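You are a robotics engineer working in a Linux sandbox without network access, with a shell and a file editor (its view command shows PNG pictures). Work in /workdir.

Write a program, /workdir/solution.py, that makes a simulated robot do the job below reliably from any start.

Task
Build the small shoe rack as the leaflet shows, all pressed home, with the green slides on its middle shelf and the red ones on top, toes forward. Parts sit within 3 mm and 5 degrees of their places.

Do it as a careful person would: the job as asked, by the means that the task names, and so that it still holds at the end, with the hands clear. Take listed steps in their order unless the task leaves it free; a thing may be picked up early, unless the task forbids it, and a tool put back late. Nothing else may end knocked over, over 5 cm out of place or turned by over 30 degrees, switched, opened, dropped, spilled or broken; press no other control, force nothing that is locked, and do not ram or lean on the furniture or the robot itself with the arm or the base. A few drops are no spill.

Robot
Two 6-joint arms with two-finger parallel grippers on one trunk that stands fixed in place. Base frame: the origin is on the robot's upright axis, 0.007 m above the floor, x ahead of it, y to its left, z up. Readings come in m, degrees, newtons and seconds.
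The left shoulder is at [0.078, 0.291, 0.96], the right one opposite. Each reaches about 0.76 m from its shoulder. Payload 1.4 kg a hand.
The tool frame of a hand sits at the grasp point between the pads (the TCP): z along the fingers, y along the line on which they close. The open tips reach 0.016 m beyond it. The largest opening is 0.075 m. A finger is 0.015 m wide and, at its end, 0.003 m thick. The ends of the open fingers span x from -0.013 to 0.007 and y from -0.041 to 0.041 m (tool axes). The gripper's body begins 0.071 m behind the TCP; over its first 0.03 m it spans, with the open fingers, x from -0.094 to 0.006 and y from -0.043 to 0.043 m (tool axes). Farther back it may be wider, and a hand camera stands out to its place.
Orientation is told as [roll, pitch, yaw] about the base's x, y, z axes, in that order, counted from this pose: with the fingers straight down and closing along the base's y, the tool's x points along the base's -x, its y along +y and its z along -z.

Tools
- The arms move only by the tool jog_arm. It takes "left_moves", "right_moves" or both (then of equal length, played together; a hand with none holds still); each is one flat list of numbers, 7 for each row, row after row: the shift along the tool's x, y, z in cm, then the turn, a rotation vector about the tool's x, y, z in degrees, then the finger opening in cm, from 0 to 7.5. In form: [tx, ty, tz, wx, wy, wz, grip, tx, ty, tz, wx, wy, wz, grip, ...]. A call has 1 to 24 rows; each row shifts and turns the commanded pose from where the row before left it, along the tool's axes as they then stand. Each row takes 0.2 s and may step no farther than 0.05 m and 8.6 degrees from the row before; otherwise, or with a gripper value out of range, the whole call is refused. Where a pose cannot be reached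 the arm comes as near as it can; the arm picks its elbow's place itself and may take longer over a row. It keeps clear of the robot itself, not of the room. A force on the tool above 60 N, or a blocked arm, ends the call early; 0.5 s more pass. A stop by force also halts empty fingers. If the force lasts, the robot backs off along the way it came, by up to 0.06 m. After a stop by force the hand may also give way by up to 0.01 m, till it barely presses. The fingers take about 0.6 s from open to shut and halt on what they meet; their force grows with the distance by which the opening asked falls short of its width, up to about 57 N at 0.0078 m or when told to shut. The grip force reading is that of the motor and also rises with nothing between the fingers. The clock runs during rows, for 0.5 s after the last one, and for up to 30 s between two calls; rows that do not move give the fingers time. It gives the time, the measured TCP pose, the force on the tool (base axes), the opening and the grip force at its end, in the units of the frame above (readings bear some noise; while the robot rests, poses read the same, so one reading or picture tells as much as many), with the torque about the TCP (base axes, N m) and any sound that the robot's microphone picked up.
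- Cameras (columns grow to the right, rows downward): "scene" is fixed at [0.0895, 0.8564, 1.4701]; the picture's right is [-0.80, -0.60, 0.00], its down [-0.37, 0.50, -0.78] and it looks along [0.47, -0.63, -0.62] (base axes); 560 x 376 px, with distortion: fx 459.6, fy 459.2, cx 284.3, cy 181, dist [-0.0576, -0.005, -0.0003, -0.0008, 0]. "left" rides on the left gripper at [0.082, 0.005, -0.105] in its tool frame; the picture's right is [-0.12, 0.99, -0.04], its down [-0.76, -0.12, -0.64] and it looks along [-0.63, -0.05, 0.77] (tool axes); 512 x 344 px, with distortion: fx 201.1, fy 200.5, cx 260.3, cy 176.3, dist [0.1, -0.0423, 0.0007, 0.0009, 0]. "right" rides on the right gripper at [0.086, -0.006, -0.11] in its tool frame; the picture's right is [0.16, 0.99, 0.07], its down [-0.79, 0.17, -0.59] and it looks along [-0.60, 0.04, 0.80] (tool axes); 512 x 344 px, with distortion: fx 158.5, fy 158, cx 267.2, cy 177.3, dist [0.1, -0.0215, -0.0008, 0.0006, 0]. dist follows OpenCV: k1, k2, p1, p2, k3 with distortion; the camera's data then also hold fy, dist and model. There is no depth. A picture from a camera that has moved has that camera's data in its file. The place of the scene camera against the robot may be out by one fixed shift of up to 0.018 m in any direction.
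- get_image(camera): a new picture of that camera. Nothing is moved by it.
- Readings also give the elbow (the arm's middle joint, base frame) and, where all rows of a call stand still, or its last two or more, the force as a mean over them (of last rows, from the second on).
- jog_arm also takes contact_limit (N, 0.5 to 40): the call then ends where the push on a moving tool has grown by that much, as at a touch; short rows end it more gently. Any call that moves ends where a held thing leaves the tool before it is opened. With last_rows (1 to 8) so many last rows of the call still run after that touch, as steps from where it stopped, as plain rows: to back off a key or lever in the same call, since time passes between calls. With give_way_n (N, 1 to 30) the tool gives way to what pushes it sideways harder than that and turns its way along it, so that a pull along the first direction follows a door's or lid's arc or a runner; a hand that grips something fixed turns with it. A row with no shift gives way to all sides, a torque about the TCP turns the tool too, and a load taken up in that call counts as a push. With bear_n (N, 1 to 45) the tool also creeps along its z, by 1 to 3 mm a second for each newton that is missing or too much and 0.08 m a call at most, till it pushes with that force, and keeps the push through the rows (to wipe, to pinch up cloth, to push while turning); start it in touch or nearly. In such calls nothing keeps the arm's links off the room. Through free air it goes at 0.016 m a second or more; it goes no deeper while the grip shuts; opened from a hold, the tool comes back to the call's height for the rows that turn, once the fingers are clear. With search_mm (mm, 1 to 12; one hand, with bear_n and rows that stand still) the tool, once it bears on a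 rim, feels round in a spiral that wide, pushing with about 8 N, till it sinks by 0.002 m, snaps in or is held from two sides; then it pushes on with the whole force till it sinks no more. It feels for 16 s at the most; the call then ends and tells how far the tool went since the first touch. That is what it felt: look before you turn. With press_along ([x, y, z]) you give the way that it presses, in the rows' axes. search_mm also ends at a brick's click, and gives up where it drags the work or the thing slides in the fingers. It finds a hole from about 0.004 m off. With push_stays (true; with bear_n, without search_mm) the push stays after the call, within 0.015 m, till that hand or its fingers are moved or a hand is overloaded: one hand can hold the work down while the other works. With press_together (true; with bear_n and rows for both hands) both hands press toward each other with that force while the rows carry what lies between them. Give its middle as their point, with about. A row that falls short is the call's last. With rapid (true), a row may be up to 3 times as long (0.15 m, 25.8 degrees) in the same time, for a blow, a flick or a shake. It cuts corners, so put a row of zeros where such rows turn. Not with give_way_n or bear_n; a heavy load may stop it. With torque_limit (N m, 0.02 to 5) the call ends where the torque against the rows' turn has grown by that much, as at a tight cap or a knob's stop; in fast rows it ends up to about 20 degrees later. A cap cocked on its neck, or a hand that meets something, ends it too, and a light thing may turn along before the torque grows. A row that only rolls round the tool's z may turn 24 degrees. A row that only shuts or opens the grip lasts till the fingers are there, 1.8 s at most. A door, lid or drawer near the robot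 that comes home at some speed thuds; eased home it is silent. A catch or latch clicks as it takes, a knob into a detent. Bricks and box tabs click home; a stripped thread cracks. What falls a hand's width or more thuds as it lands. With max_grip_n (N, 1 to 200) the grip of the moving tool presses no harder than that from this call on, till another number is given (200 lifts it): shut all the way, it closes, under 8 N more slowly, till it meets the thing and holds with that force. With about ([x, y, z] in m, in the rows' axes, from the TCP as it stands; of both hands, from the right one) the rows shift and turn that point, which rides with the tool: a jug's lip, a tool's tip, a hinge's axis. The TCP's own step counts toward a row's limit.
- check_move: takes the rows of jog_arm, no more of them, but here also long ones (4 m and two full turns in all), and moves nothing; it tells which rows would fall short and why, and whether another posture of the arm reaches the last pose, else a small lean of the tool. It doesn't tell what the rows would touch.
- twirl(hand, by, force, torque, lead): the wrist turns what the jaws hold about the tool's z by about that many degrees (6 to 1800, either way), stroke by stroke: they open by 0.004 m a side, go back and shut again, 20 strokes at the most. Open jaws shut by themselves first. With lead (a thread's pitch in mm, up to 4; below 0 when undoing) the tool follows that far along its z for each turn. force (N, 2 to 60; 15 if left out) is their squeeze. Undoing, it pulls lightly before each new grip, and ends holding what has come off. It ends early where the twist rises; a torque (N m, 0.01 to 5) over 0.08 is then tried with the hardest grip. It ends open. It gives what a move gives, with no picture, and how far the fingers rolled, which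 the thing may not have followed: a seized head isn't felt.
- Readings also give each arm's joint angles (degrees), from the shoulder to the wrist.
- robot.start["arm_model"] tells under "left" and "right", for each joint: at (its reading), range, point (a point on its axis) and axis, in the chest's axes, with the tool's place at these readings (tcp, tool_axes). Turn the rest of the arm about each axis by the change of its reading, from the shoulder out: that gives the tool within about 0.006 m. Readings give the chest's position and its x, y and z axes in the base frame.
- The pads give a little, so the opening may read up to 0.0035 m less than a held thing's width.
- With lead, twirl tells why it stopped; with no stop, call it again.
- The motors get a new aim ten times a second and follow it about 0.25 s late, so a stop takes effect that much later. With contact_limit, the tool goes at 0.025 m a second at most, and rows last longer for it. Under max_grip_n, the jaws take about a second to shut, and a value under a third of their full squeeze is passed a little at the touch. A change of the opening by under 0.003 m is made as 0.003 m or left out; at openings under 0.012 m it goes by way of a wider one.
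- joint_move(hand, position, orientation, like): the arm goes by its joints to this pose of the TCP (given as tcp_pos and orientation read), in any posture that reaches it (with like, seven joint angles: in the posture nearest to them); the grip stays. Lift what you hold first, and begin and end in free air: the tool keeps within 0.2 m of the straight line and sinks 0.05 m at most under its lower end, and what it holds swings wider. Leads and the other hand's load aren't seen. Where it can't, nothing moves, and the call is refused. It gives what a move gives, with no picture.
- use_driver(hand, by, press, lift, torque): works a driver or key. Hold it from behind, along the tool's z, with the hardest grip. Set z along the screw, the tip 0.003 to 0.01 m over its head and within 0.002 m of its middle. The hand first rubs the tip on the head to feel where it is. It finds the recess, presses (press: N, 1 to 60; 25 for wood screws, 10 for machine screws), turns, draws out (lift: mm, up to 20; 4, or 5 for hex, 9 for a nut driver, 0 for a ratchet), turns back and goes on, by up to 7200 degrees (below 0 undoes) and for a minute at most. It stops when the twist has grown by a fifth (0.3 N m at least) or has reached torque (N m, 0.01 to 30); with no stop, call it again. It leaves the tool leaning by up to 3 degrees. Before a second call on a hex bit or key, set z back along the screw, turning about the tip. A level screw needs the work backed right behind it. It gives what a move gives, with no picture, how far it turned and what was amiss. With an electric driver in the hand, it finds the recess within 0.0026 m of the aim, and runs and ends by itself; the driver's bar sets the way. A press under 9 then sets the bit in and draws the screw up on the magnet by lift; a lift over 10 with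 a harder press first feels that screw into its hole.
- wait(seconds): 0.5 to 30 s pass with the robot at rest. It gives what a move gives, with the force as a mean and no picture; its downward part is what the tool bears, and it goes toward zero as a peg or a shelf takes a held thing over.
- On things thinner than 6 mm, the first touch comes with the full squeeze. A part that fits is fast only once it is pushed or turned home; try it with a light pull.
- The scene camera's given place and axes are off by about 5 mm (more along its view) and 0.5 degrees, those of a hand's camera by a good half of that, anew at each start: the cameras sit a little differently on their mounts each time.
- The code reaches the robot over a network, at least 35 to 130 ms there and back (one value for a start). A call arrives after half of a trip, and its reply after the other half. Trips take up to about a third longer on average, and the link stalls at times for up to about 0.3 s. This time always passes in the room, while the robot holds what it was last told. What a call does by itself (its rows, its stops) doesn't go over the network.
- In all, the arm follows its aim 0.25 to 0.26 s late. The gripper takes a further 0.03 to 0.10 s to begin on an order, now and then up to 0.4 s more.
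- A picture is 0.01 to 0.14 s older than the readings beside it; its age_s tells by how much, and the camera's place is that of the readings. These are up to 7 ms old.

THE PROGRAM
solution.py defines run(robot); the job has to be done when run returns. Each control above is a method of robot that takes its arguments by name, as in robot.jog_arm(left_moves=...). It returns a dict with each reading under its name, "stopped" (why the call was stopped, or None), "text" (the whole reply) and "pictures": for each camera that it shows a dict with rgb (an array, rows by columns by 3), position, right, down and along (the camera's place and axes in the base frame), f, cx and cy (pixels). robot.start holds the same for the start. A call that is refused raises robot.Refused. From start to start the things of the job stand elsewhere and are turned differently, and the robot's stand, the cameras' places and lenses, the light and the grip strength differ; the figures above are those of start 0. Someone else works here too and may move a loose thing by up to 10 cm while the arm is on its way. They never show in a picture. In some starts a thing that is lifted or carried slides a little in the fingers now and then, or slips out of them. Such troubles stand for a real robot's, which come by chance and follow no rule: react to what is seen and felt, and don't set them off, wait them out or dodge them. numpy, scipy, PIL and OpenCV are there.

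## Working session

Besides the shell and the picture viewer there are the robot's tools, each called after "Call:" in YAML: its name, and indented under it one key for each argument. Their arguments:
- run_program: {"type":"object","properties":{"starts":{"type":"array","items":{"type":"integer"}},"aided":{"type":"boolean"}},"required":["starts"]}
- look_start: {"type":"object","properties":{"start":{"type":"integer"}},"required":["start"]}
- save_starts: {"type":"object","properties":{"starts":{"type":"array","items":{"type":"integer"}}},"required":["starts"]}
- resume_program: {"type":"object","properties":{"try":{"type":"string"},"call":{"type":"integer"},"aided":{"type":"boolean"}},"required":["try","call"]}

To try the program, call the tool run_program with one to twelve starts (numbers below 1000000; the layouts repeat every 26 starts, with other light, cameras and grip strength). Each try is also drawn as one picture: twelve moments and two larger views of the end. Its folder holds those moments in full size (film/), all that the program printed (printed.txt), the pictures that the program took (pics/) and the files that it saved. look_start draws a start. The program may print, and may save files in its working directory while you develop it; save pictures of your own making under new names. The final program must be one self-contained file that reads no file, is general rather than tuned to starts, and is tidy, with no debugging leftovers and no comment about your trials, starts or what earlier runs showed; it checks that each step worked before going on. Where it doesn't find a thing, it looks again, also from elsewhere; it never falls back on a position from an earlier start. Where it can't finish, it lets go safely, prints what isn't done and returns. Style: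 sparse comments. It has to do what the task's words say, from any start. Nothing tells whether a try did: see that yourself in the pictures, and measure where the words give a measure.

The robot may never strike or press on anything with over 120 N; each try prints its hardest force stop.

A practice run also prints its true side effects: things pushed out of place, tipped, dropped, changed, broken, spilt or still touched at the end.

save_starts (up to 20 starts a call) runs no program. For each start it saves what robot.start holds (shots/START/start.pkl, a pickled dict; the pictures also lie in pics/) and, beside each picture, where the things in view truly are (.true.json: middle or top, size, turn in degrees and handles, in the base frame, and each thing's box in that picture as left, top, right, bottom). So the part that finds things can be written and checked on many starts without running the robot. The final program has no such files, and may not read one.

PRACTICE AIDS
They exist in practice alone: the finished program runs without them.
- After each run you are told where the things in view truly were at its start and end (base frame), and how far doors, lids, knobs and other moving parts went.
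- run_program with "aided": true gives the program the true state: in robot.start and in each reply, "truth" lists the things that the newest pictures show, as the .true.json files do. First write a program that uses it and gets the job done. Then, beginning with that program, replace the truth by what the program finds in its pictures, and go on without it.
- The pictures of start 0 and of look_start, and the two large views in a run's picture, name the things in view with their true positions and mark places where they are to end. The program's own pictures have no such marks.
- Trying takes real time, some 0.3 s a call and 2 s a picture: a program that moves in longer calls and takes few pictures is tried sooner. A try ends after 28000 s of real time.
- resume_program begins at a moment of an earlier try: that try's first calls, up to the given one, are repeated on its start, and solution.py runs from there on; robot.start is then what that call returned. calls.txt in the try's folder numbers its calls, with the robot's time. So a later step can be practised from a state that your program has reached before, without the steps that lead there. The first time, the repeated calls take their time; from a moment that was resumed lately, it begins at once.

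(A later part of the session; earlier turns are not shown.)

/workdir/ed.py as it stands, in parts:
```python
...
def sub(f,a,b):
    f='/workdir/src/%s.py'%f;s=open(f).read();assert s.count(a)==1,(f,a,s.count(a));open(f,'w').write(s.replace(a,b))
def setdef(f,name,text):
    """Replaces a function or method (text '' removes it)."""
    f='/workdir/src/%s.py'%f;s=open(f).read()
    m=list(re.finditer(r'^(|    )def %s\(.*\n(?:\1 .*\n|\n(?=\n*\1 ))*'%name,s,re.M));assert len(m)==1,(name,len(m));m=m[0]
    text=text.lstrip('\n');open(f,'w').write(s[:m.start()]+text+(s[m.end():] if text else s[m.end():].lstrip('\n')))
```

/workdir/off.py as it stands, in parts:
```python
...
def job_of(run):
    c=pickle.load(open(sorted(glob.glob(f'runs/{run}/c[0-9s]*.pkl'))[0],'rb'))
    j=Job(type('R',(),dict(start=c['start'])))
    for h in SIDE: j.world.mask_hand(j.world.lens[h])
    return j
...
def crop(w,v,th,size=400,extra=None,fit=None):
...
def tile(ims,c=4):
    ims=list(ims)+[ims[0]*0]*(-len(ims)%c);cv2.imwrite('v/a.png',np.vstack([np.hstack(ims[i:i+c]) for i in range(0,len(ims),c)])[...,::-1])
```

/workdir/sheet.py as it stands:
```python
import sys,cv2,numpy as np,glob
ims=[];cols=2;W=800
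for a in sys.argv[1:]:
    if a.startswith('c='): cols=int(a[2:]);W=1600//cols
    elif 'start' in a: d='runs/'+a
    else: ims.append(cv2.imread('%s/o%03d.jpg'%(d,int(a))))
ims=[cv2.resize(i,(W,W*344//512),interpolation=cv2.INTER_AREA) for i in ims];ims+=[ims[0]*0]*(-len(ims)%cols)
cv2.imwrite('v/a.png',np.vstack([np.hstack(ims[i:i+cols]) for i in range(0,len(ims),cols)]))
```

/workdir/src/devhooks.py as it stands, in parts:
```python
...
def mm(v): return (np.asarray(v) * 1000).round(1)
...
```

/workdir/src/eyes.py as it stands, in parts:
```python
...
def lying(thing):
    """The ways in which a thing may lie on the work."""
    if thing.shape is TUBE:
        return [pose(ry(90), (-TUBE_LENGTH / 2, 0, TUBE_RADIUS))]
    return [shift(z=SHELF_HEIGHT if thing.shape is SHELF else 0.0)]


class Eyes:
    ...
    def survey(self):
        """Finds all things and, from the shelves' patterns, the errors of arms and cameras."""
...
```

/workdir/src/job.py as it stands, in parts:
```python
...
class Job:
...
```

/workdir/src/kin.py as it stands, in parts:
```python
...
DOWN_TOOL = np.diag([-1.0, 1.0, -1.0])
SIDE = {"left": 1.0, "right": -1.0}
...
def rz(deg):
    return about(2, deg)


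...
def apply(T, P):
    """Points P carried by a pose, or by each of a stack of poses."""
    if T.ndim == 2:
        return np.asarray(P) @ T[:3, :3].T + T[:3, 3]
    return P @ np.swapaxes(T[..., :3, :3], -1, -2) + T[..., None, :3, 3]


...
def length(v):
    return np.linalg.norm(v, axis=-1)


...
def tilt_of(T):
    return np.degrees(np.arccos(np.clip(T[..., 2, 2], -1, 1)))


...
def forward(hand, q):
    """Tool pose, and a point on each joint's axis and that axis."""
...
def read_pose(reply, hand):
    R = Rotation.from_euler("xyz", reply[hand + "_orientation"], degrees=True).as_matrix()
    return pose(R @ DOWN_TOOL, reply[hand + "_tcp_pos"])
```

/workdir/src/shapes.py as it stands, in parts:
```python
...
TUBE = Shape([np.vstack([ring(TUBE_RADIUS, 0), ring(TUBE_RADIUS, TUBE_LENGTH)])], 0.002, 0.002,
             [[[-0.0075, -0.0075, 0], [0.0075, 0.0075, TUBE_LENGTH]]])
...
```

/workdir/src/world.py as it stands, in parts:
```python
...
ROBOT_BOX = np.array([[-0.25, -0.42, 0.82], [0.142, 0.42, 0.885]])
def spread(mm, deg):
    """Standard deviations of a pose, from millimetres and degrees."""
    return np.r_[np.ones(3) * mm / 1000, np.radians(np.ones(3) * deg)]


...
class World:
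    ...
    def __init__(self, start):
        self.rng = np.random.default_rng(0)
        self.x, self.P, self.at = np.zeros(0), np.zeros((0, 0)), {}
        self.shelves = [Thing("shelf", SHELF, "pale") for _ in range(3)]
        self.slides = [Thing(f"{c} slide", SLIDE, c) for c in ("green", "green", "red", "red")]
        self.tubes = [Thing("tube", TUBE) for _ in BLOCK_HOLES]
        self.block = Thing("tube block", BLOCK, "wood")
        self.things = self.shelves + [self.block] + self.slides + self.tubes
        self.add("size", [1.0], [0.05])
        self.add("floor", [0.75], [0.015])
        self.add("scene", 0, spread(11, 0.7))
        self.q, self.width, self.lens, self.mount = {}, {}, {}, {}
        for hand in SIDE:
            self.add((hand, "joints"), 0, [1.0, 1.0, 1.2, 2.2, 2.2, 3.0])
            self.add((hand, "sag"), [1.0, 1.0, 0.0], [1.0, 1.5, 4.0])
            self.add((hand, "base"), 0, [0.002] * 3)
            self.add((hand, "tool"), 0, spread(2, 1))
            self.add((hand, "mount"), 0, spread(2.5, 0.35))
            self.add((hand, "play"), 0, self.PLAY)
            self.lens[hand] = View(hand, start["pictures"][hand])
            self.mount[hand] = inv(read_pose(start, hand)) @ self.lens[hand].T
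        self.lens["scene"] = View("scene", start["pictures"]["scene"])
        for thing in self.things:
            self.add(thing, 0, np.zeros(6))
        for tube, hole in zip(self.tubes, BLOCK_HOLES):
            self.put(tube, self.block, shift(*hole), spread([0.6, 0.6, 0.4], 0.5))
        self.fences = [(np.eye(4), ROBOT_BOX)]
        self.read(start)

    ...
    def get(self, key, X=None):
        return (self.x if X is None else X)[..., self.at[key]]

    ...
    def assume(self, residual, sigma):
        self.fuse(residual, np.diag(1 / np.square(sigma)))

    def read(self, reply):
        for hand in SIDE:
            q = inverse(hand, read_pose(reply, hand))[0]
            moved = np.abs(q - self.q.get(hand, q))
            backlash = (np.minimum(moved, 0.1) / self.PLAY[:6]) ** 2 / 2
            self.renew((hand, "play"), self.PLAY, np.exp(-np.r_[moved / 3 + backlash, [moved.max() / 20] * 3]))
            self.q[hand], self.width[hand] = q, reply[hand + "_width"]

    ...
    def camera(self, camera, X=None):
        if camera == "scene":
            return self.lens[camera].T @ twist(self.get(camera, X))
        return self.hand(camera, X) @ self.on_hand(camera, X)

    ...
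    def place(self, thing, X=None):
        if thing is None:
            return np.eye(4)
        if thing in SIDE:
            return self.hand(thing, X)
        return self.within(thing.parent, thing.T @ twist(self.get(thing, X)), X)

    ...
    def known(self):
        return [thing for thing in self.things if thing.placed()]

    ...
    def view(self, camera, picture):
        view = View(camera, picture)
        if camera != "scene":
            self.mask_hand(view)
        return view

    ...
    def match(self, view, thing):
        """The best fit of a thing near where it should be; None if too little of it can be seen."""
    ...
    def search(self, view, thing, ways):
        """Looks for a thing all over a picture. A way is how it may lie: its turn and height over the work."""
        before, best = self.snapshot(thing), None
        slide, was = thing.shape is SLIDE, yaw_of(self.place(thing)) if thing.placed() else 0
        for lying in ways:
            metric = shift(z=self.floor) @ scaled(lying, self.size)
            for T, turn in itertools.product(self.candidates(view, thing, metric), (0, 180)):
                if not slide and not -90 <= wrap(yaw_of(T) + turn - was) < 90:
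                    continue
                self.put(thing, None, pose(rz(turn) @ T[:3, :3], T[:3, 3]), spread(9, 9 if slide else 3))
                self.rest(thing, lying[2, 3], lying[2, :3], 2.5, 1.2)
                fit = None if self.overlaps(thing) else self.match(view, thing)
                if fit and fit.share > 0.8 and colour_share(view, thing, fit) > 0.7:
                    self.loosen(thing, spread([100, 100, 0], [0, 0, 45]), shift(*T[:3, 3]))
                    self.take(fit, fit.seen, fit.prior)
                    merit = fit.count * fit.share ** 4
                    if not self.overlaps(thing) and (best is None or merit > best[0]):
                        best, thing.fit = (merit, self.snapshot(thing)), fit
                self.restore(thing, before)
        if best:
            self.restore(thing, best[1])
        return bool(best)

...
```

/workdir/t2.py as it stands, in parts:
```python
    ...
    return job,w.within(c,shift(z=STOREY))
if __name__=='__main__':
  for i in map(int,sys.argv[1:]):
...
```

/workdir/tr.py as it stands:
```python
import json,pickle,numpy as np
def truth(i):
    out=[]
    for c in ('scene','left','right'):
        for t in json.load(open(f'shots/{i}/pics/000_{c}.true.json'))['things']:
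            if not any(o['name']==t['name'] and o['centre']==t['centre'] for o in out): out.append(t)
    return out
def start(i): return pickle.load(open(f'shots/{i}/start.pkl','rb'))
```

```bash
cd /workdir && awk '/STEP 10 /,/STEP 11 /' runs/029_start37/log.txt | grep -v "CHECKPOINT\|sink\|  view" | cut -c1-130 | tail -n +44 | head -42; cat > t10.py <<'E'
exec(open('off.py').read())
M=pickle.load(open(f'runs/{sys.argv[1]}/moves.pkl','rb'))
np.set_printoptions(formatter={'float':lambda x:'%5.2f'%x})
q0=None
for m in M:
    if float(sys.argv[2])<=m[-1]<=float(sys.argv[3]):
        if q0 is None: q0=m[5];print(q0)
        A,B=forward(m[0],m[3])[0],forward(m[0],m[5])[0]
        last=m[6][-1]-(m[6][-3] if len(m[6])>2 else m[2])
        print(m[1][:4],m[-1],'aim',m[4]-q0,'q',m[5]-q0,'lead',(m[4]-m[5]),'dir',''.join('+' if x>0 else '-' for x in last))
E
python t10.py 029_start37 716 790
```

```text
[  818 #691] TROUBLE the tube didn't get to its place
[  818 #691] > recover
[  830 #700] slip [ 0.5  0.1 -1.3] [1.26 0.27 0.54]
[  832 #702] slip [ 0.9  0.2 -1.8] [0.06 0.67 0.01]
[  832 #702] > watch right  
[  842 #710] seen [0.5 0.6 7.2] [0.3 1.2 0. ]
[  844 #713] seen [ 1.4  0.7 -4.8] [0.  1.1 1.5]
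[  846 #716] seen [ 4.3 -0.4 -5.8] [-1.5  0.6  4.2]
[  848 #719] seen [ 8.2 -1.1 -6.1] [-2.4  2.1  7.3]
[  857 #725] > release left
[  861 #726] ROBOT None ['heard: thud']
[  870 #729] push left 90.31617478239635 [ 0.005  0.    -0.04 ]
[  874 #732] TROUBLE the tube isn't seen where it should be
[  874 #732] > recover
[  874 #732] > release left
[  907 #758] TROUBLE no hand can take the tube
[  907 #758] > recover
[  918 #765] TROUBLE no hand can take the tube
[  918 #765] > recover
[  925 #772] TROUBLE no hand can take the tube
[  925 #772] > recover
[  931 #779] TROUBLE no hand can take the tube
[  931 #779] > recover
[  938 #786] TROUBLE no hand can take the tube
[  938 #786] > recover
[  944 #793] Traceback (most recent call last):
  File "solution.py", line 1968, in run
    checkpoint(job, n); log('STEP', n, name); job.attempt(f, *a)
                                              ~~~~~~~~~~~^^^^^^^
  File "solution.py", line 1837, in attempt
    step(*arguments)
    ~~~~^^^^^^^^^^^^
  File "solution.py", line 1780, in set_tube
    self.fit(tubes, shelf, shift(*corner - SOCKET_DEPTH * UP), 0 * UP[None], TUBE_LENGTH * UP[None])
    ~~~~~~~~^^^^^^^^^^^^^^^^^^^^^^^^^^^^^^^^^^^^^^^^^^^^^^^^^^^^^^^^^^^^^^^^^^^^^^^^^^^^^^^^^^^^^^^^
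  File "solution.py", line 1761, in fit
    hand, T = self.bring(things, parent, home)
              ~~~~~~~~~~^^^^^^^^^^^^^^^^^^^^^^
  File "solution.py", line 1682, in bring
    self.fetch(*planner.pick(things, goal))
                ~~~~~~~~~~~~^^^^^^^^^^^^^^
  File "solution.py", line 1457, in pick
[-28.17 33.63 62.74 52.05 42.27 -40.60]
appr 718.9 aim [-0.02 -0.53  0.43 -0.61  0.49  0.34] q [ 0.00  0.00  0.00  0.00  0.00  0.00] lead [-0.02 -0.53  0.43 -0.61  0.49  0.34] dir +-+-++
appr 722.0 aim [-0.04 -0.39  0.09 -0.15  0.35  0.31] q [-0.07  0.37 -0.75  0.86 -0.01 -0.14] lead [ 0.03 -0.76  0.85 -1.01  0.36  0.45] dir +-+-++
appr 725.0 aim [-0.05 -0.63  0.55 -0.62  0.25  0.32] q [-0.09  0.37 -0.85  0.74 -0.11 -0.26] lead [ 0.04 -1.00  1.40 -1.36  0.36  0.58] dir +-+-++
sink 727.1 aim [-0.05 -0.87  2.89 -2.73  0.25  0.35] q [-0.09 -0.46  2.03 -2.18  0.08  0.29] lead [ 0.04 -0.41  0.86 -0.56  0.17  0.06] dir +-+--+
appr 730.3 aim [-0.10 -1.17  1.76 -1.60  0.34  0.48] q [-0.19 -0.24  0.75 -0.42  0.07 -0.05] lead [ 0.09 -0.93  1.02 -1.18  0.27  0.52] dir +-+-++
appr 733.3 aim [-0.12 -1.40  1.89 -2.12  0.42  0.61] q [-0.14 -0.40  0.80 -1.18  0.02  0.18] lead [ 0.02 -1.00  1.09 -0.94  0.39  0.44] dir +-+-++
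glid 735.4 aim [-0.20 -0.06 -3.37  3.22 -0.07  0.27] q [-0.24 -0.04 -3.25  2.32  0.01  0.29] lead [ 0.04 -0.02 -0.12  0.90 -0.08 -0.02] dir -+-++-
glid 737.0 aim [-0.43 -1.37 -0.48 -0.01  0.75  0.95] q [-0.47 -0.69 -0.76  0.70  0.23  0.25] lead [ 0.04 -0.68  0.28 -0.70  0.52  0.70] dir --+-++
appr 740.0 aim [-0.27 -1.64  1.84 -1.96  0.74  0.95] q [-0.38 -0.81  0.97 -0.96  0.22  0.47] lead [ 0.11 -0.83  0.87 -1.00  0.52  0.48] dir +-+-++
appr 743.0 aim [-0.25 -1.96  3.17 -3.38  0.97  1.19] q [-0.29 -1.15  2.26 -2.57  0.27  0.91] lead [ 0.04 -0.81  0.91 -0.81  0.70  0.28] dir +-+-++
appr 746.1 aim [-0.27 -2.00  3.28 -3.29  1.10  1.18] q [-0.41 -1.14  2.40 -2.21  0.62  0.82] lead [ 0.14 -0.86  0.88 -1.07  0.48  0.37] dir +-+-++
appr 749.1 aim [-0.24 -2.14  3.41 -3.67  0.98  1.25] q [-0.32 -1.21  2.43 -2.60  0.65  0.80] lead [ 0.08 -0.93  0.98 -1.07  0.33  0.44] dir +-+-++
sink 751.1 aim [-0.24 -2.30  5.60 -5.71  0.97  1.28] q [-0.35 -1.82  4.88 -5.02  0.72  1.01] lead [ 0.11 -0.48  0.72 -0.69  0.25  0.27] dir +-+--+
appr 754.4 aim [-0.28 -2.36  3.91 -3.90  0.87  1.31] q [-0.39 -1.57  2.97 -2.85  0.71  0.67] lead [ 0.12 -0.79  0.93 -1.05  0.16  0.64] dir +-+-++
sink 756.4 aim [-0.28 -2.52  6.18 -6.03  0.86  1.34] q [-0.37 -1.92  5.13 -5.26  0.84  1.15] lead [ 0.09 -0.61  1.05 -0.77  0.03  0.18] dir +-+--+
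appr 759.6 aim [-0.26 -2.34  3.99 -4.03  0.64  1.60] q [-0.41 -1.72  3.47 -3.38  0.46  1.11] lead [ 0.15 -0.62  0.52 -0.65  0.18  0.50] dir +-+-++
sink 761.9 aim [-0.26 -2.48  6.14 -6.04  0.63  1.63] q [-0.42 -2.36  5.94 -6.01  0.68  1.56] lead [ 0.16 -0.13  0.20 -0.04 -0.05  0.08] dir +-+--+
glid 764.1 aim [-0.39 -1.95  0.68 -0.51  0.46  1.69] q [-0.53 -1.44 -0.16 -0.61  0.74  1.54] lead [ 0.13 -0.51  0.84  0.09 -0.28  0.15] dir -+-++-
glid 765.7 aim [-0.35 -1.27  0.75 -0.42 -0.12  0.81] q [-0.51 -0.88 -0.11 -0.39  0.66  0.87] lead [ 0.16 -0.39  0.87 -0.03 -0.78 -0.06] dir ++++--
appr 769.1 aim [-0.32 -2.11  2.98 -3.35  0.78  1.60] q [-0.34 -1.03  1.58 -2.00  0.42  0.80] lead [ 0.01 -1.08  1.40 -1.35  0.36  0.81] dir +-+-++
appr 772.3 aim [-0.36 -2.42  4.22 -4.11  0.84  1.80] q [-0.57 -1.23  2.90 -2.66  0.58  0.80] lead [ 0.21 -1.19  1.32 -1.44  0.27  1.00] dir +-+-++
appr 775.4 aim [-0.30 -2.80  4.76 -4.85  0.91  2.12] q [-0.42 -1.87  3.94 -3.99  0.51  1.26] lead [ 0.12 -0.93  0.82 -0.86  0.40  0.86] dir +-+-++
sink 777.4 aim [-0.30 -2.92  6.72 -6.70  0.90  2.15] q [-0.50 -2.27  5.72 -5.81  0.73  1.46] lead [ 0.20 -0.65  1.00 -0.88  0.17  0.69] dir +-+--+
sink 779.0 aim [-0.30 -2.96  7.65 -7.60  0.90  2.18] q [-0.47 -2.29  6.13 -6.62  0.84  1.79] lead [ 0.17 -0.67  1.51 -0.98  0.06  0.39] dir +-+--+
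appr 782.2 aim [-0.35 -2.79  4.75 -4.81  1.03  2.14] q [-0.50 -2.24  4.47 -4.36  0.87  1.68] lead [ 0.15 -0.55  0.27 -0.46  0.15  0.46] dir +-+-++
sink 784.3 aim [-0.35 -2.91  6.97 -6.93  1.02  2.17] q [-0.56 -2.72  6.68 -6.63  0.98  1.90] lead [ 0.22 -0.20  0.30 -0.29  0.04  0.27] dir +-+--+
sink 785.9 aim [-0.34 -2.94  7.84 -7.78  1.01  2.20] q [-0.55 -2.90  7.41 -7.74  1.26  2.15] lead [ 0.20 -0.05  0.44 -0.05 -0.25  0.05] dir +-+--+
appr 789.3 aim [-0.34 -2.61  4.61 -4.79  0.93  2.07] q [-0.44 -1.80  3.71 -3.90  0.81  1.52] lead [ 0.10 -0.81  0.91 -0.89  0.11  0.55] dir +-+-++
```

```bash
cd /workdir && ls runs | tr '\n' ' '; grep -l "search_mm" runs/*/calls.txt old/* -r 2>/dev/null | head; for f in $(grep -l "search_mm" runs/*/calls.txt); do d=$(dirname $f); echo $d; grep -i -h "felt\|search\|spiral\|sank\|since the first" $d/printed.txt $d/log.txt 2>/dev/null | cut -c1-330 | head -6; done
```

```text
003_start0 004_start0 005_start0 006_start0 006_start3 007_start0 008_start0 008_start10 008_start11 008_start13 008_start4 008_start6 009_start0 010_start0 010_start33 011_start16 011_start4 012_start16 012_start4 013_start16 013_start4 014_start16 015_start4 016_start16 017_start16 018_start0 018_start16 018_start4 019_start4 020_start0 021_start0 022_start16 023_start0 023_start11 023_start16 024_start0 025_start0 027_start0 027_start11 027_start16 029_start37 029_start42 old/e3.py
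old/e5.py
```

```bash
cd /workdir && head -3 runs/005_start0/calls.txt; grep -n "search_mm\|bear_n" old/e3.py old/e5.py | cut -c1-260; for d in runs/004_start0 runs/005_start0 runs/006_start0 runs/006_start3 runs/007_start0; do echo $d; grep -i -h "felt\|search\|spiral\|sank\|since the first\|snap" $d/printed.txt $d/log.txt 2>/dev/null | cut -c1-420 | head -5; done
```

```text
1 1.6 s jog_arm
2 3.2 s jog_arm
3 3.3 s get_image
old/e3.py:27:            x.hold(h,3,bear_n=10,search_mm=5,press_along=x.down(h));x.see(h);x.near('short',hole)
old/e3.py:29:                x.hold(h,8,bear_n=F,press_along=x.down(h));x.see(h);x.near('short',hole)
old/e5.py:20:        x.hold(h,3,bear_n=(3,5,8,8)[k],search_mm=5,press_along=x.down(h));x.see(h);x.near('short',hole)
runs/004_start0
runs/005_start0
STOP None ['heard: snap']
down 30 t 44.7 p [0.4892 0.2028 0.8628] [2.9, -21.8, -17.6] F [-3.1, 1.2, 17.4] w 0.0143 56.9  ['heard: snap']
STOP None ['heard: snap']
down 24 t 95.6 p [0.6033 0.2122 0.8641] [3.7, -35.3, -14.8] F [-3.9, -0.8, 9.1] w 0.0143 57.1  ['heard: snap']
{'bear_n': 10, 'search_mm': 5} t 158.5 p [ 0.4841 -0.0542  0.8656] [-1.8, -29.2, 28.9] F [0.2, -2.3, 7.0] w 0.0143 57.2  ['the right tool went since the first touch: [-0.0042, -0.0008, -0.0003]']
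runs/006_start0
runs/006_start3
runs/007_start0
{'bear_n': 3, 'search_mm': 5} t 39.1 p [0.6029 0.2124 0.866 ] [1.7, -31.2, -14.1] F [-6.9, -0.1, 6.3] w 0.0143 57.2  ['the left tool went since the first touch: [0.0038, 0.0027, 0.0]']
STOP None ['heard: snap']
down 12 t 41.6 p [0.6032 0.2133 0.8625] [2.2, -31.6, -14.3] F [-6.1, 0.0, 20.0] w 0.0143 56.9  ['heard: snap']
{'bear_n': 5, 'search_mm': 5} t 84.7 p [ 0.6093 -0.0572  0.8668] [2.4, -41.4, 21.3] F [3.0, 2.5, 3.6] w 0.0139 56.9  ['the right tool went since the first touch: [0.0002, -0.0043, 0.0]']
{'bear_n': 8, 'search_mm': 5} t 127.7 p [0.4817 0.2051 0.8724] [4.9, -18.0, -17.4] F [1.8, -0.8, 8.1] w 0.0139 57.4  ['the left tool went since the first touch: [-0.0036, -0.0022, -0.0004]']
```

```bash
cd /workdir && python - <<'E'
import pickle
d=pickle.load(open('runs/029_start37/v299.pkl','rb'))
for u in d['truth']:
    if 'cream' in u['name'] or abs(u['centre'][2]-0.97)<.02: print(u)
E
awk '/STEP 10 /,/STEP 11 /' runs/029_start37/log.txt | grep -A22 "832 #702. > watch" | cut -c1-130; python sheet.py c=2 029_start37 299 300 301 302
```

```text
{'name': 'small cream shelf', 'centre': [0.472, -0.001, 0.895], 'size': [0.297, 0.148, 0.03], 'yaw': 88.0, 'tilt': 0, 'foot_top_z': [0.88, 0.909]}
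{'name': 'short tube', 'centre': [0.53, -0.139, 0.96], 'size': [0.016, 0.016, 0.126], 'yaw': -161.0, 'tilt': 0, 'foot_top_z': [0.898, 1.023]}
{'name': 'short tube', 'centre': [0.535, 0.131, 0.976], 'size': [0.016, 0.016, 0.126], 'yaw': -87.0, 'tilt': 2, 'foot_top_z': [0.913, 1.039]}
{'name': 'short tube', 'centre': [0.406, -0.135, 0.96], 'size': [0.016, 0.016, 0.126], 'yaw': 86.0, 'tilt': 0, 'foot_top_z': [0.898, 1.023]}
{'name': 'short tube', 'centre': [0.415, 0.137, 0.96], 'size': [0.016, 0.016, 0.126], 'yaw': -132.0, 'tilt': 0, 'foot_top_z': [0.898, 1.023]}
[  832 #702] > watch right  
[  837 #706]   view 377 right bl1(101,0.86,1.0) cr0(155,0.75,0.7) tu9(68,0.96,0.8)
[  837 #706]   view 378 left tu9(56,1.00,1.0)
[  837 #706]   view 379 scene bl1(68,0.96,0.1) cr0(189,0.99,0.2) pi2(132,0.99,0.2)
[  842 #710]   view 380 left tu9(56,1.00,0.3)
[  842 #710]   view 381 right bl1(74,0.84,0.3) cr0(151,0.75,0.4) tu9(71,0.97,1.2)
[  842 #710] seen [0.5 0.6 7.2] [0.3 1.2 0. ]
[  842 #710] sink
[  844 #713]   view 382 left tu9(56,1.00,0.3)
[  844 #713]   view 383 right bl1(80,0.90,0.2) cr0(152,0.76,0.3) tu9(55,0.96,0.5)
[  844 #713] seen [ 1.4  0.7 -4.8] [0.  1.1 1.5]
[  844 #713] sink
[  846 #716]   view 384 left tu9(58,1.00,0.2)
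[  846 #716]   view 385 right bl1(77,0.87,0.1) cr0(155,0.78,0.4) tu9(55,0.98,0.7)
[  846 #716] seen [ 4.3 -0.4 -5.8] [-1.5  0.6  4.2]
[  846 #716] sink
[  848 #719]   view 386 left tu9(57,1.00,0.2)
[  848 #719]   view 387 right bl1(68,0.74,1.1) !cr0(59,0.30,0.3) tu9(59,0.94,0.7)
[  848 #719] seen [ 8.2 -1.1 -6.1] [-2.4  2.1  7.3]
[  857 #725] > release left
[  861 #726] ROBOT None ['heard: thud']
[  870 #729] push left 90.31617478239635 [ 0.005  0.    -0.04 ]
[  874 #732]   view 388 left 
```

View /workdir/v/a.png

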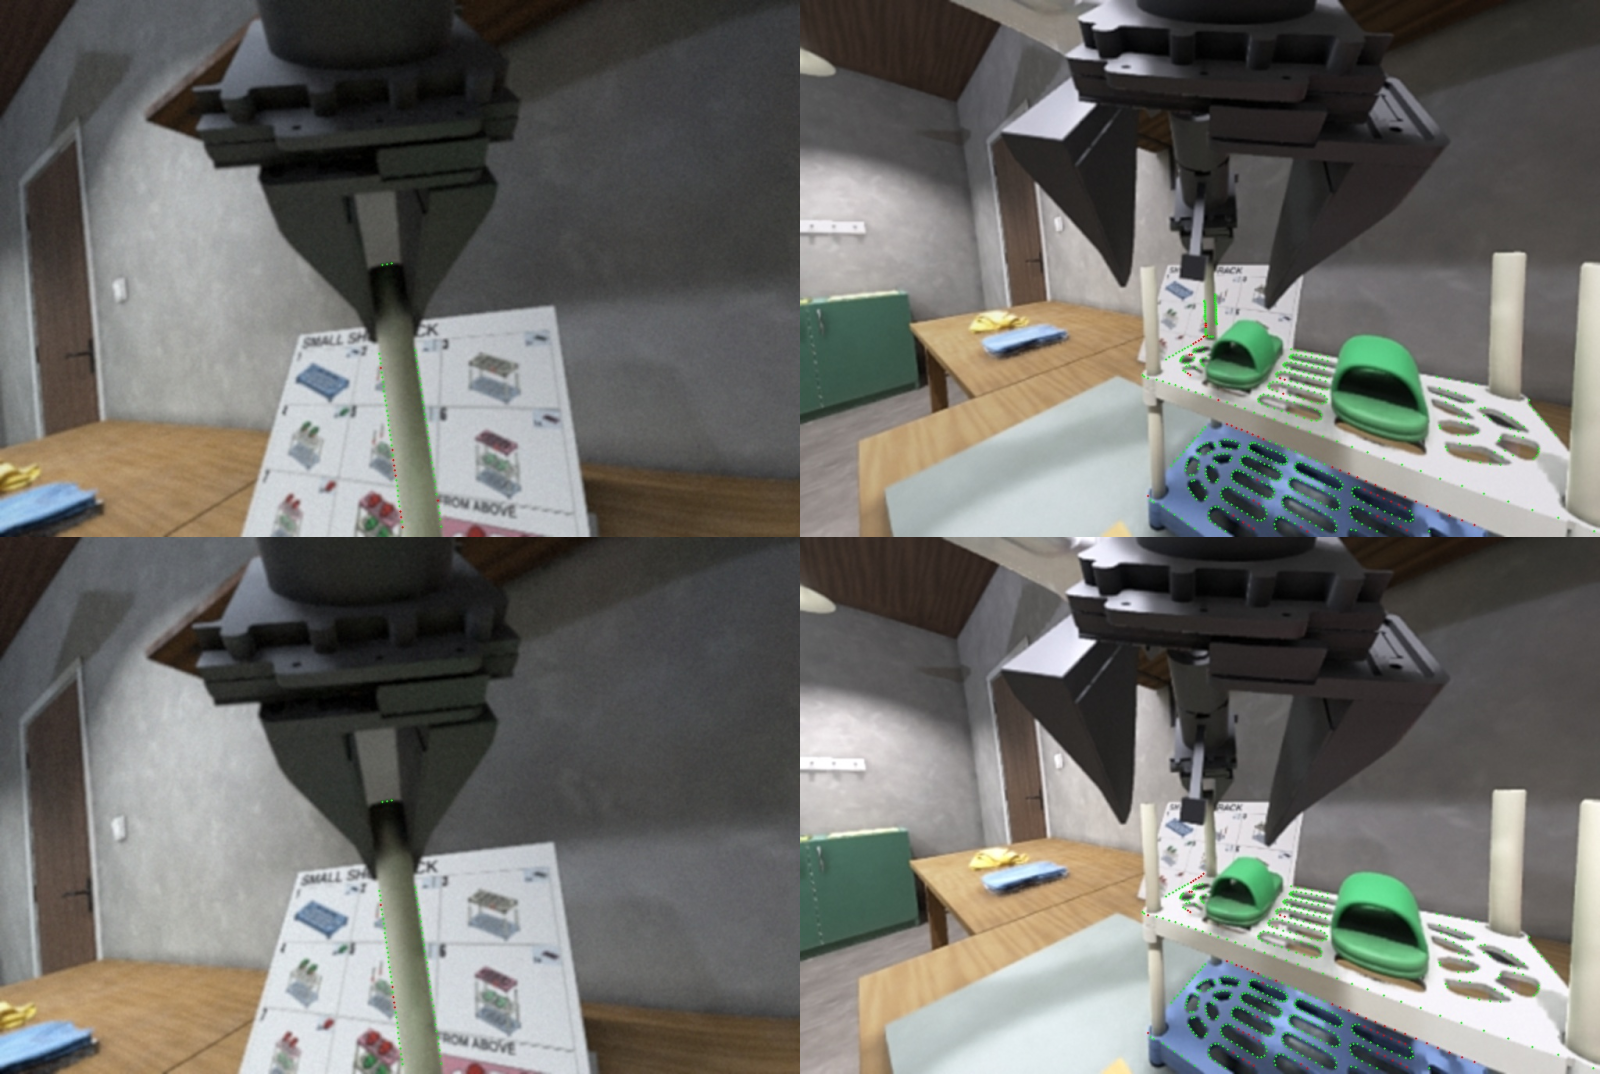

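```bash
cd /workdir && cat ed.py dev.py && cat > t11.py <<'E'
"""replay surveys"""
exec(open('off.py').read())
def log(*a): pass
def replay(run):
    j=job_of(run);w=j.world;j2=Job(j.arms.robot);w=j2.world
    def tour():
        for n in range(1,19,3):
            vs=[]
            for k in range(n,n+3):
                d=pickle.load(open(f'runs/{run}/v{k:03d}.pkl','rb'));r={}
                for h in SIDE:
                    T=forward(h,d['state']['q'][h])[0];r[h+'_tcp_pos']=T[:3,3];r[h+'_orientation']=Rotation.from_matrix(T[:3,:3]@DOWN_TOOL).as_euler('xyz',degrees=True);r[h+'_width']=d['state']['width'][h]
                w.read(r);vs.append(w.view(d['cam'],d['pic']));truth.update({(u['name'],tuple(np.round(u['centre'],2))):u for u in d['truth']})
            if [v.camera for v in vs]!=['scene','left','right']: return
            views.extend(vs);yield vs
    truth={};views=[];j2.eyes.tour=tour
    try: j2.eyes.survey()
    except Trouble as e: print(e)
    return j2,list(truth.values()),views
if __name__=='__main__':
  for run in sys.argv[1:]:
    j,truth,views=replay(run);w=j.world;z={}
    for t in w.known():
        if t.shape is TUBE: continue
        c=apply(w.place(t),t.shape.middle*w.size);u=min([u for u in truth if t.name in u['name']],key=lambda u:length(c-u['centre']));z[t]=c[2]-u['centre'][2]
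    print(run,len(views),' '.join('%s %.1f'%(t.name[:2],1000*(z[t]-z[w.shelves[0]])) for t in z),'block tilt %.1f'%tilt_of(w.place(w.block)))
E
for r in runs/0*; do ls $r/c[0-9s]*.pkl >/dev/null 2>&1 && grep -q "STEP 0" $r/log.txt && echo -n "${r#runs/} "; done
```

```text
import re
def sub(f,a,b):
    f='/workdir/src/%s.py'%f;s=open(f).read();assert s.count(a)==1,(f,a,s.count(a));open(f,'w').write(s.replace(a,b))
def setdef(f,name,text):
    """Replaces a function or method (text '' removes it)."""
    f='/workdir/src/%s.py'%f;s=open(f).read()
    m=list(re.finditer(r'^(|    )def %s\(.*\n(?:\1 .*\n|\n(?=\n*\1 ))*'%name,s,re.M));assert len(m)==1,(name,len(m));m=m[0]
    text=text.lstrip('\n');open(f,'w').write(s[:m.start()]+text+(s[m.end():] if text else s[m.end():].lstrip('\n')))
import pickle,json,sys,os,glob,time
PIXEL_CENTRE=0.0
for _m in os.environ.get('MODS','kin cam').split(): exec(compile(open(f'/workdir/src/{_m}.py').read(),f'src/{_m}.py','exec'))
from tr import truth,start
np.set_printoptions(precision=4,suppress=True,linewidth=170)
def tpose(t,top=True):
    return pose(rz(t['yaw']),[*t['centre'][:2],t['foot_top_z'][1 if top else 0]])
def thing(T,n): return [t for t in T if n in t['name']]
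def grid(ims,n):
    ims=list(ims);ims+=[ims[0]*0]*(-len(ims)%n)
    return np.vstack([np.hstack(ims[i:i+n]) for i in range(0,len(ims),n)])
def show(im,name='a'): cv2.imwrite(f'/workdir/v/{name}.png',np.ascontiguousarray(im[...,::-1] if im.ndim==3 else im))
def rect(v,T,hx,hy,res):
    X,Y=np.meshgrid(np.arange(-hx,hx,res),np.arange(hy,-hy,-res))
    uv,ok=v.project(apply(T,np.stack([X,Y,0*X],-1)))
    return cv2.remap(v.rgb,uv.astype(np.float32),None,cv2.INTER_CUBIC)*ok[...,None].astype(np.uint8)
COL=[(200,0,0),(0,140,0),(0,0,220),(200,120,0),(150,0,150),(0,150,150),(0,0,0)]
def plot(series,w=250,h=230,title='',line=True):
    im=np.full((h,w,3),255,np.uint8);A=np.vstack([np.c_[a,b] for a,b in series]);lo,hi=A.min(0),A.max(0)+1e-9
    f=lambda p:np.int32((p-lo)/(hi-lo)*[w-45,30-h]+[38,h-18])
    o=f(np.zeros(2));cv2.line(im,(int(o[0]),0),(int(o[0]),h),(200,)*3);cv2.line(im,(0,int(o[1])),(w,int(o[1])),(200,)*3)
    for k,(a,b) in enumerate(series):
        p=f(np.c_[a,b])
        if line: cv2.polylines(im,[p],False,COL[k%7],1,cv2.LINE_AA)
        for u in p: cv2.circle(im,tuple(u),2,COL[k%7],-1)
    for t,u in(('%.2g'%lo[0],(30,h-4)),('%.2g'%hi[0],(w-35,h-4)),('%.2g'%lo[1],(0,h-18)),('%.2g'%hi[1],(0,12)),(title,(w//2,12))): cv2.putText(im,t,u,0,.38,(0,0,0))
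    return im
011_start16 011_start4 012_start16 012_start4 018_start0 018_start16 018_start4 023_start0 023_start11 023_start16 027_start0 027_start11 027_start16 029_start37 029_start42 
```

```bash
cd /workdir && R="018_start4 027_start0 027_start11 027_start16 029_start37 029_start42"; python t11.py $R; python - <<'E'
from ed import *
sub('world','''        self.fences = [(np.eye(4), ROBOT_BOX)]
''','''        self.fences, self.ground = [(np.eye(4), ROBOT_BOX)], None
''')
setdef('world','rest','''
    def rest(self, thing, lying):
        """The thing lies on the work as in this pose: at first on the mat, later perhaps off it."""
        def residual(X):
            T = self.place(thing, X)
            return np.c_[T[:, 2, 3:] - self.get("floor", X) - lying[2, 3] * self.get("size", X), T[:, :2, :3] @ lying[2, :3]]
        self.assume(residual, (spread(0.4, 0.2) if self.ground is None else spread(2.5, 1.2))[2:5])
''')
sub('world','self.rest(thing, lying[2, 3], lying[2, :3], 2.5, 1.2)','self.rest(thing, lying)')
E
grep -n "\.rest(" src/*.py *.py | grep -v solution; python t11.py $R
```

```text
not found: a clear view of the shelves
018_start4 3 sh 0.0 sh -0.0 sh 0.1 tu -0.3 gr -0.1 gr 0.2 re -0.2 re 0.2 block tilt 0.3
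027_start0 9 pi 0.7 bl 0.0 cr -0.5 tu -0.9 gr -0.1 gr 0.8 re -0.5 re -2.0 block tilt 0.3
027_start11 9 pi -0.5 bl 0.0 cr 0.3 tu -0.9 gr 0.4 gr 0.4 re -0.5 re 0.2 block tilt 0.5
027_start16 12 cr -0.6 bl 0.0 pi 0.5 tu -0.7 gr -0.9 gr -0.8 re -1.4 re -0.2 block tilt 0.2
029_start37 9 cr 0.5 bl 0.0 pi -0.0 tu -0.4 gr 0.2 gr 1.4 re 2.0 re -0.1 block tilt 0.3
029_start42 9 bl 0.0 pi 0.2 cr 0.3 tu -7.7 gr 0.2 gr -0.7 re -0.6 re -1.6 block tilt 3.5
src/world.py:349:                self.rest(thing, lying)
not found: a clear view of the shelves
018_start4 3 sh 0.0 sh 0.1 sh 0.2 tu -0.1 gr 0.3 gr 0.4 re 0.3 re 0.4 block tilt 0.1
027_start0 9 pi -0.0 bl 0.0 cr -0.1 tu -0.0 gr -0.3 gr -0.3 re -0.3 re -0.4 block tilt 0.0
027_start11 9 pi -0.2 bl 0.0 cr -0.0 tu -0.1 gr -0.1 gr -0.0 re -0.0 re 0.1 block tilt 0.0
027_start16 12 cr -0.2 bl 0.0 pi 0.0 tu -0.0 gr -0.3 gr -0.4 re -0.6 re -0.6 block tilt 0.0
029_start37 9 cr 0.0 bl 0.0 pi -0.0 tu -0.1 gr 0.1 gr 0.3 re 0.2 re 0.2 block tilt 0.0
029_start42 9 bl 0.0 pi 0.2 cr -0.1 tu 0.1 gr -0.4 gr -0.4 re -0.4 re -0.6 block tilt 0.0
```

```bash
cd /workdir && cat > t12.py <<'E'
__name__='x';exec(open('t11.py').read())
ims=[]
for run in sys.argv[1:]:
    j,truth,views=replay(run);w=j.world
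    b=[u for u in truth if 'block' in u['name']][0];S=[[u for u in truth if s.name in u['name']][0]['centre'] for s in w.shelves+[w.block]]
    E=[apply(w.place(s),s.shape.middle*w.size) for s in w.shelves+[w.block]];S,E=np.array(S),np.array(E)
    a=np.degrees(np.arctan2(*(E[1]-E[2])[1::-1])-np.arctan2(*(S[1]-S[2])[1::-1]))
    print(run,'block off',mm(E[3]-E[:3].mean(0)-rz(a)@(S[3]-S[:3].mean(0))),[(v.camera[0],f.count,round(f.share,2)) for v in views for f in [w.match(v,w.block)] if f])
    for v in views[:6]: ims.append(crop(w,v,w.block,266,fit=w.match(v,w.block)))
tile(ims,6)
E
python t12.py 027_start0 027_start11 027_start16 029_start37 029_start42 | sed 's/np.int64//g;s/np.float64//g'
```

```text
027_start0 block off [0.4 0.1 0. ] [('s', (45), (0.63)), ('l', (6), (0.08)), ('r', (6), (0.08)), ('s', (46), (0.65)), ('l', (6), (0.08)), ('r', (3), (0.04)), ('s', (43), (0.61)), ('l', (75), (1.0)), ('r', (41), (0.58))]
027_start11 block off [-11.6 -30.3  -0. ] [('s', (55), (0.61)), ('s', (62), (0.69)), ('s', (61), (0.68))]
027_start16 block off [-0.6  1.   0. ] [('s', (50), (0.98)), ('l', (4), (0.06)), ('s', (50), (0.98)), ('l', (5), (0.08)), ('s', (50), (0.98)), ('l', (7), (0.11)), ('s', (50), (0.98)), ('l', (66), (0.99))]
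029_start37 block off [-0.4  0.4 -0.1] [('s', (129), (1.0)), ('s', (129), (1.0)), ('s', (129), (1.0))]
029_start42 block off [-2.3  0.   0. ] [('s', (47), (0.69)), ('r', (3), (0.03)), ('s', (66), (0.97)), ('r', (3), (0.03)), ('s', (67), (0.99)), ('r', (83), (0.94))]
```

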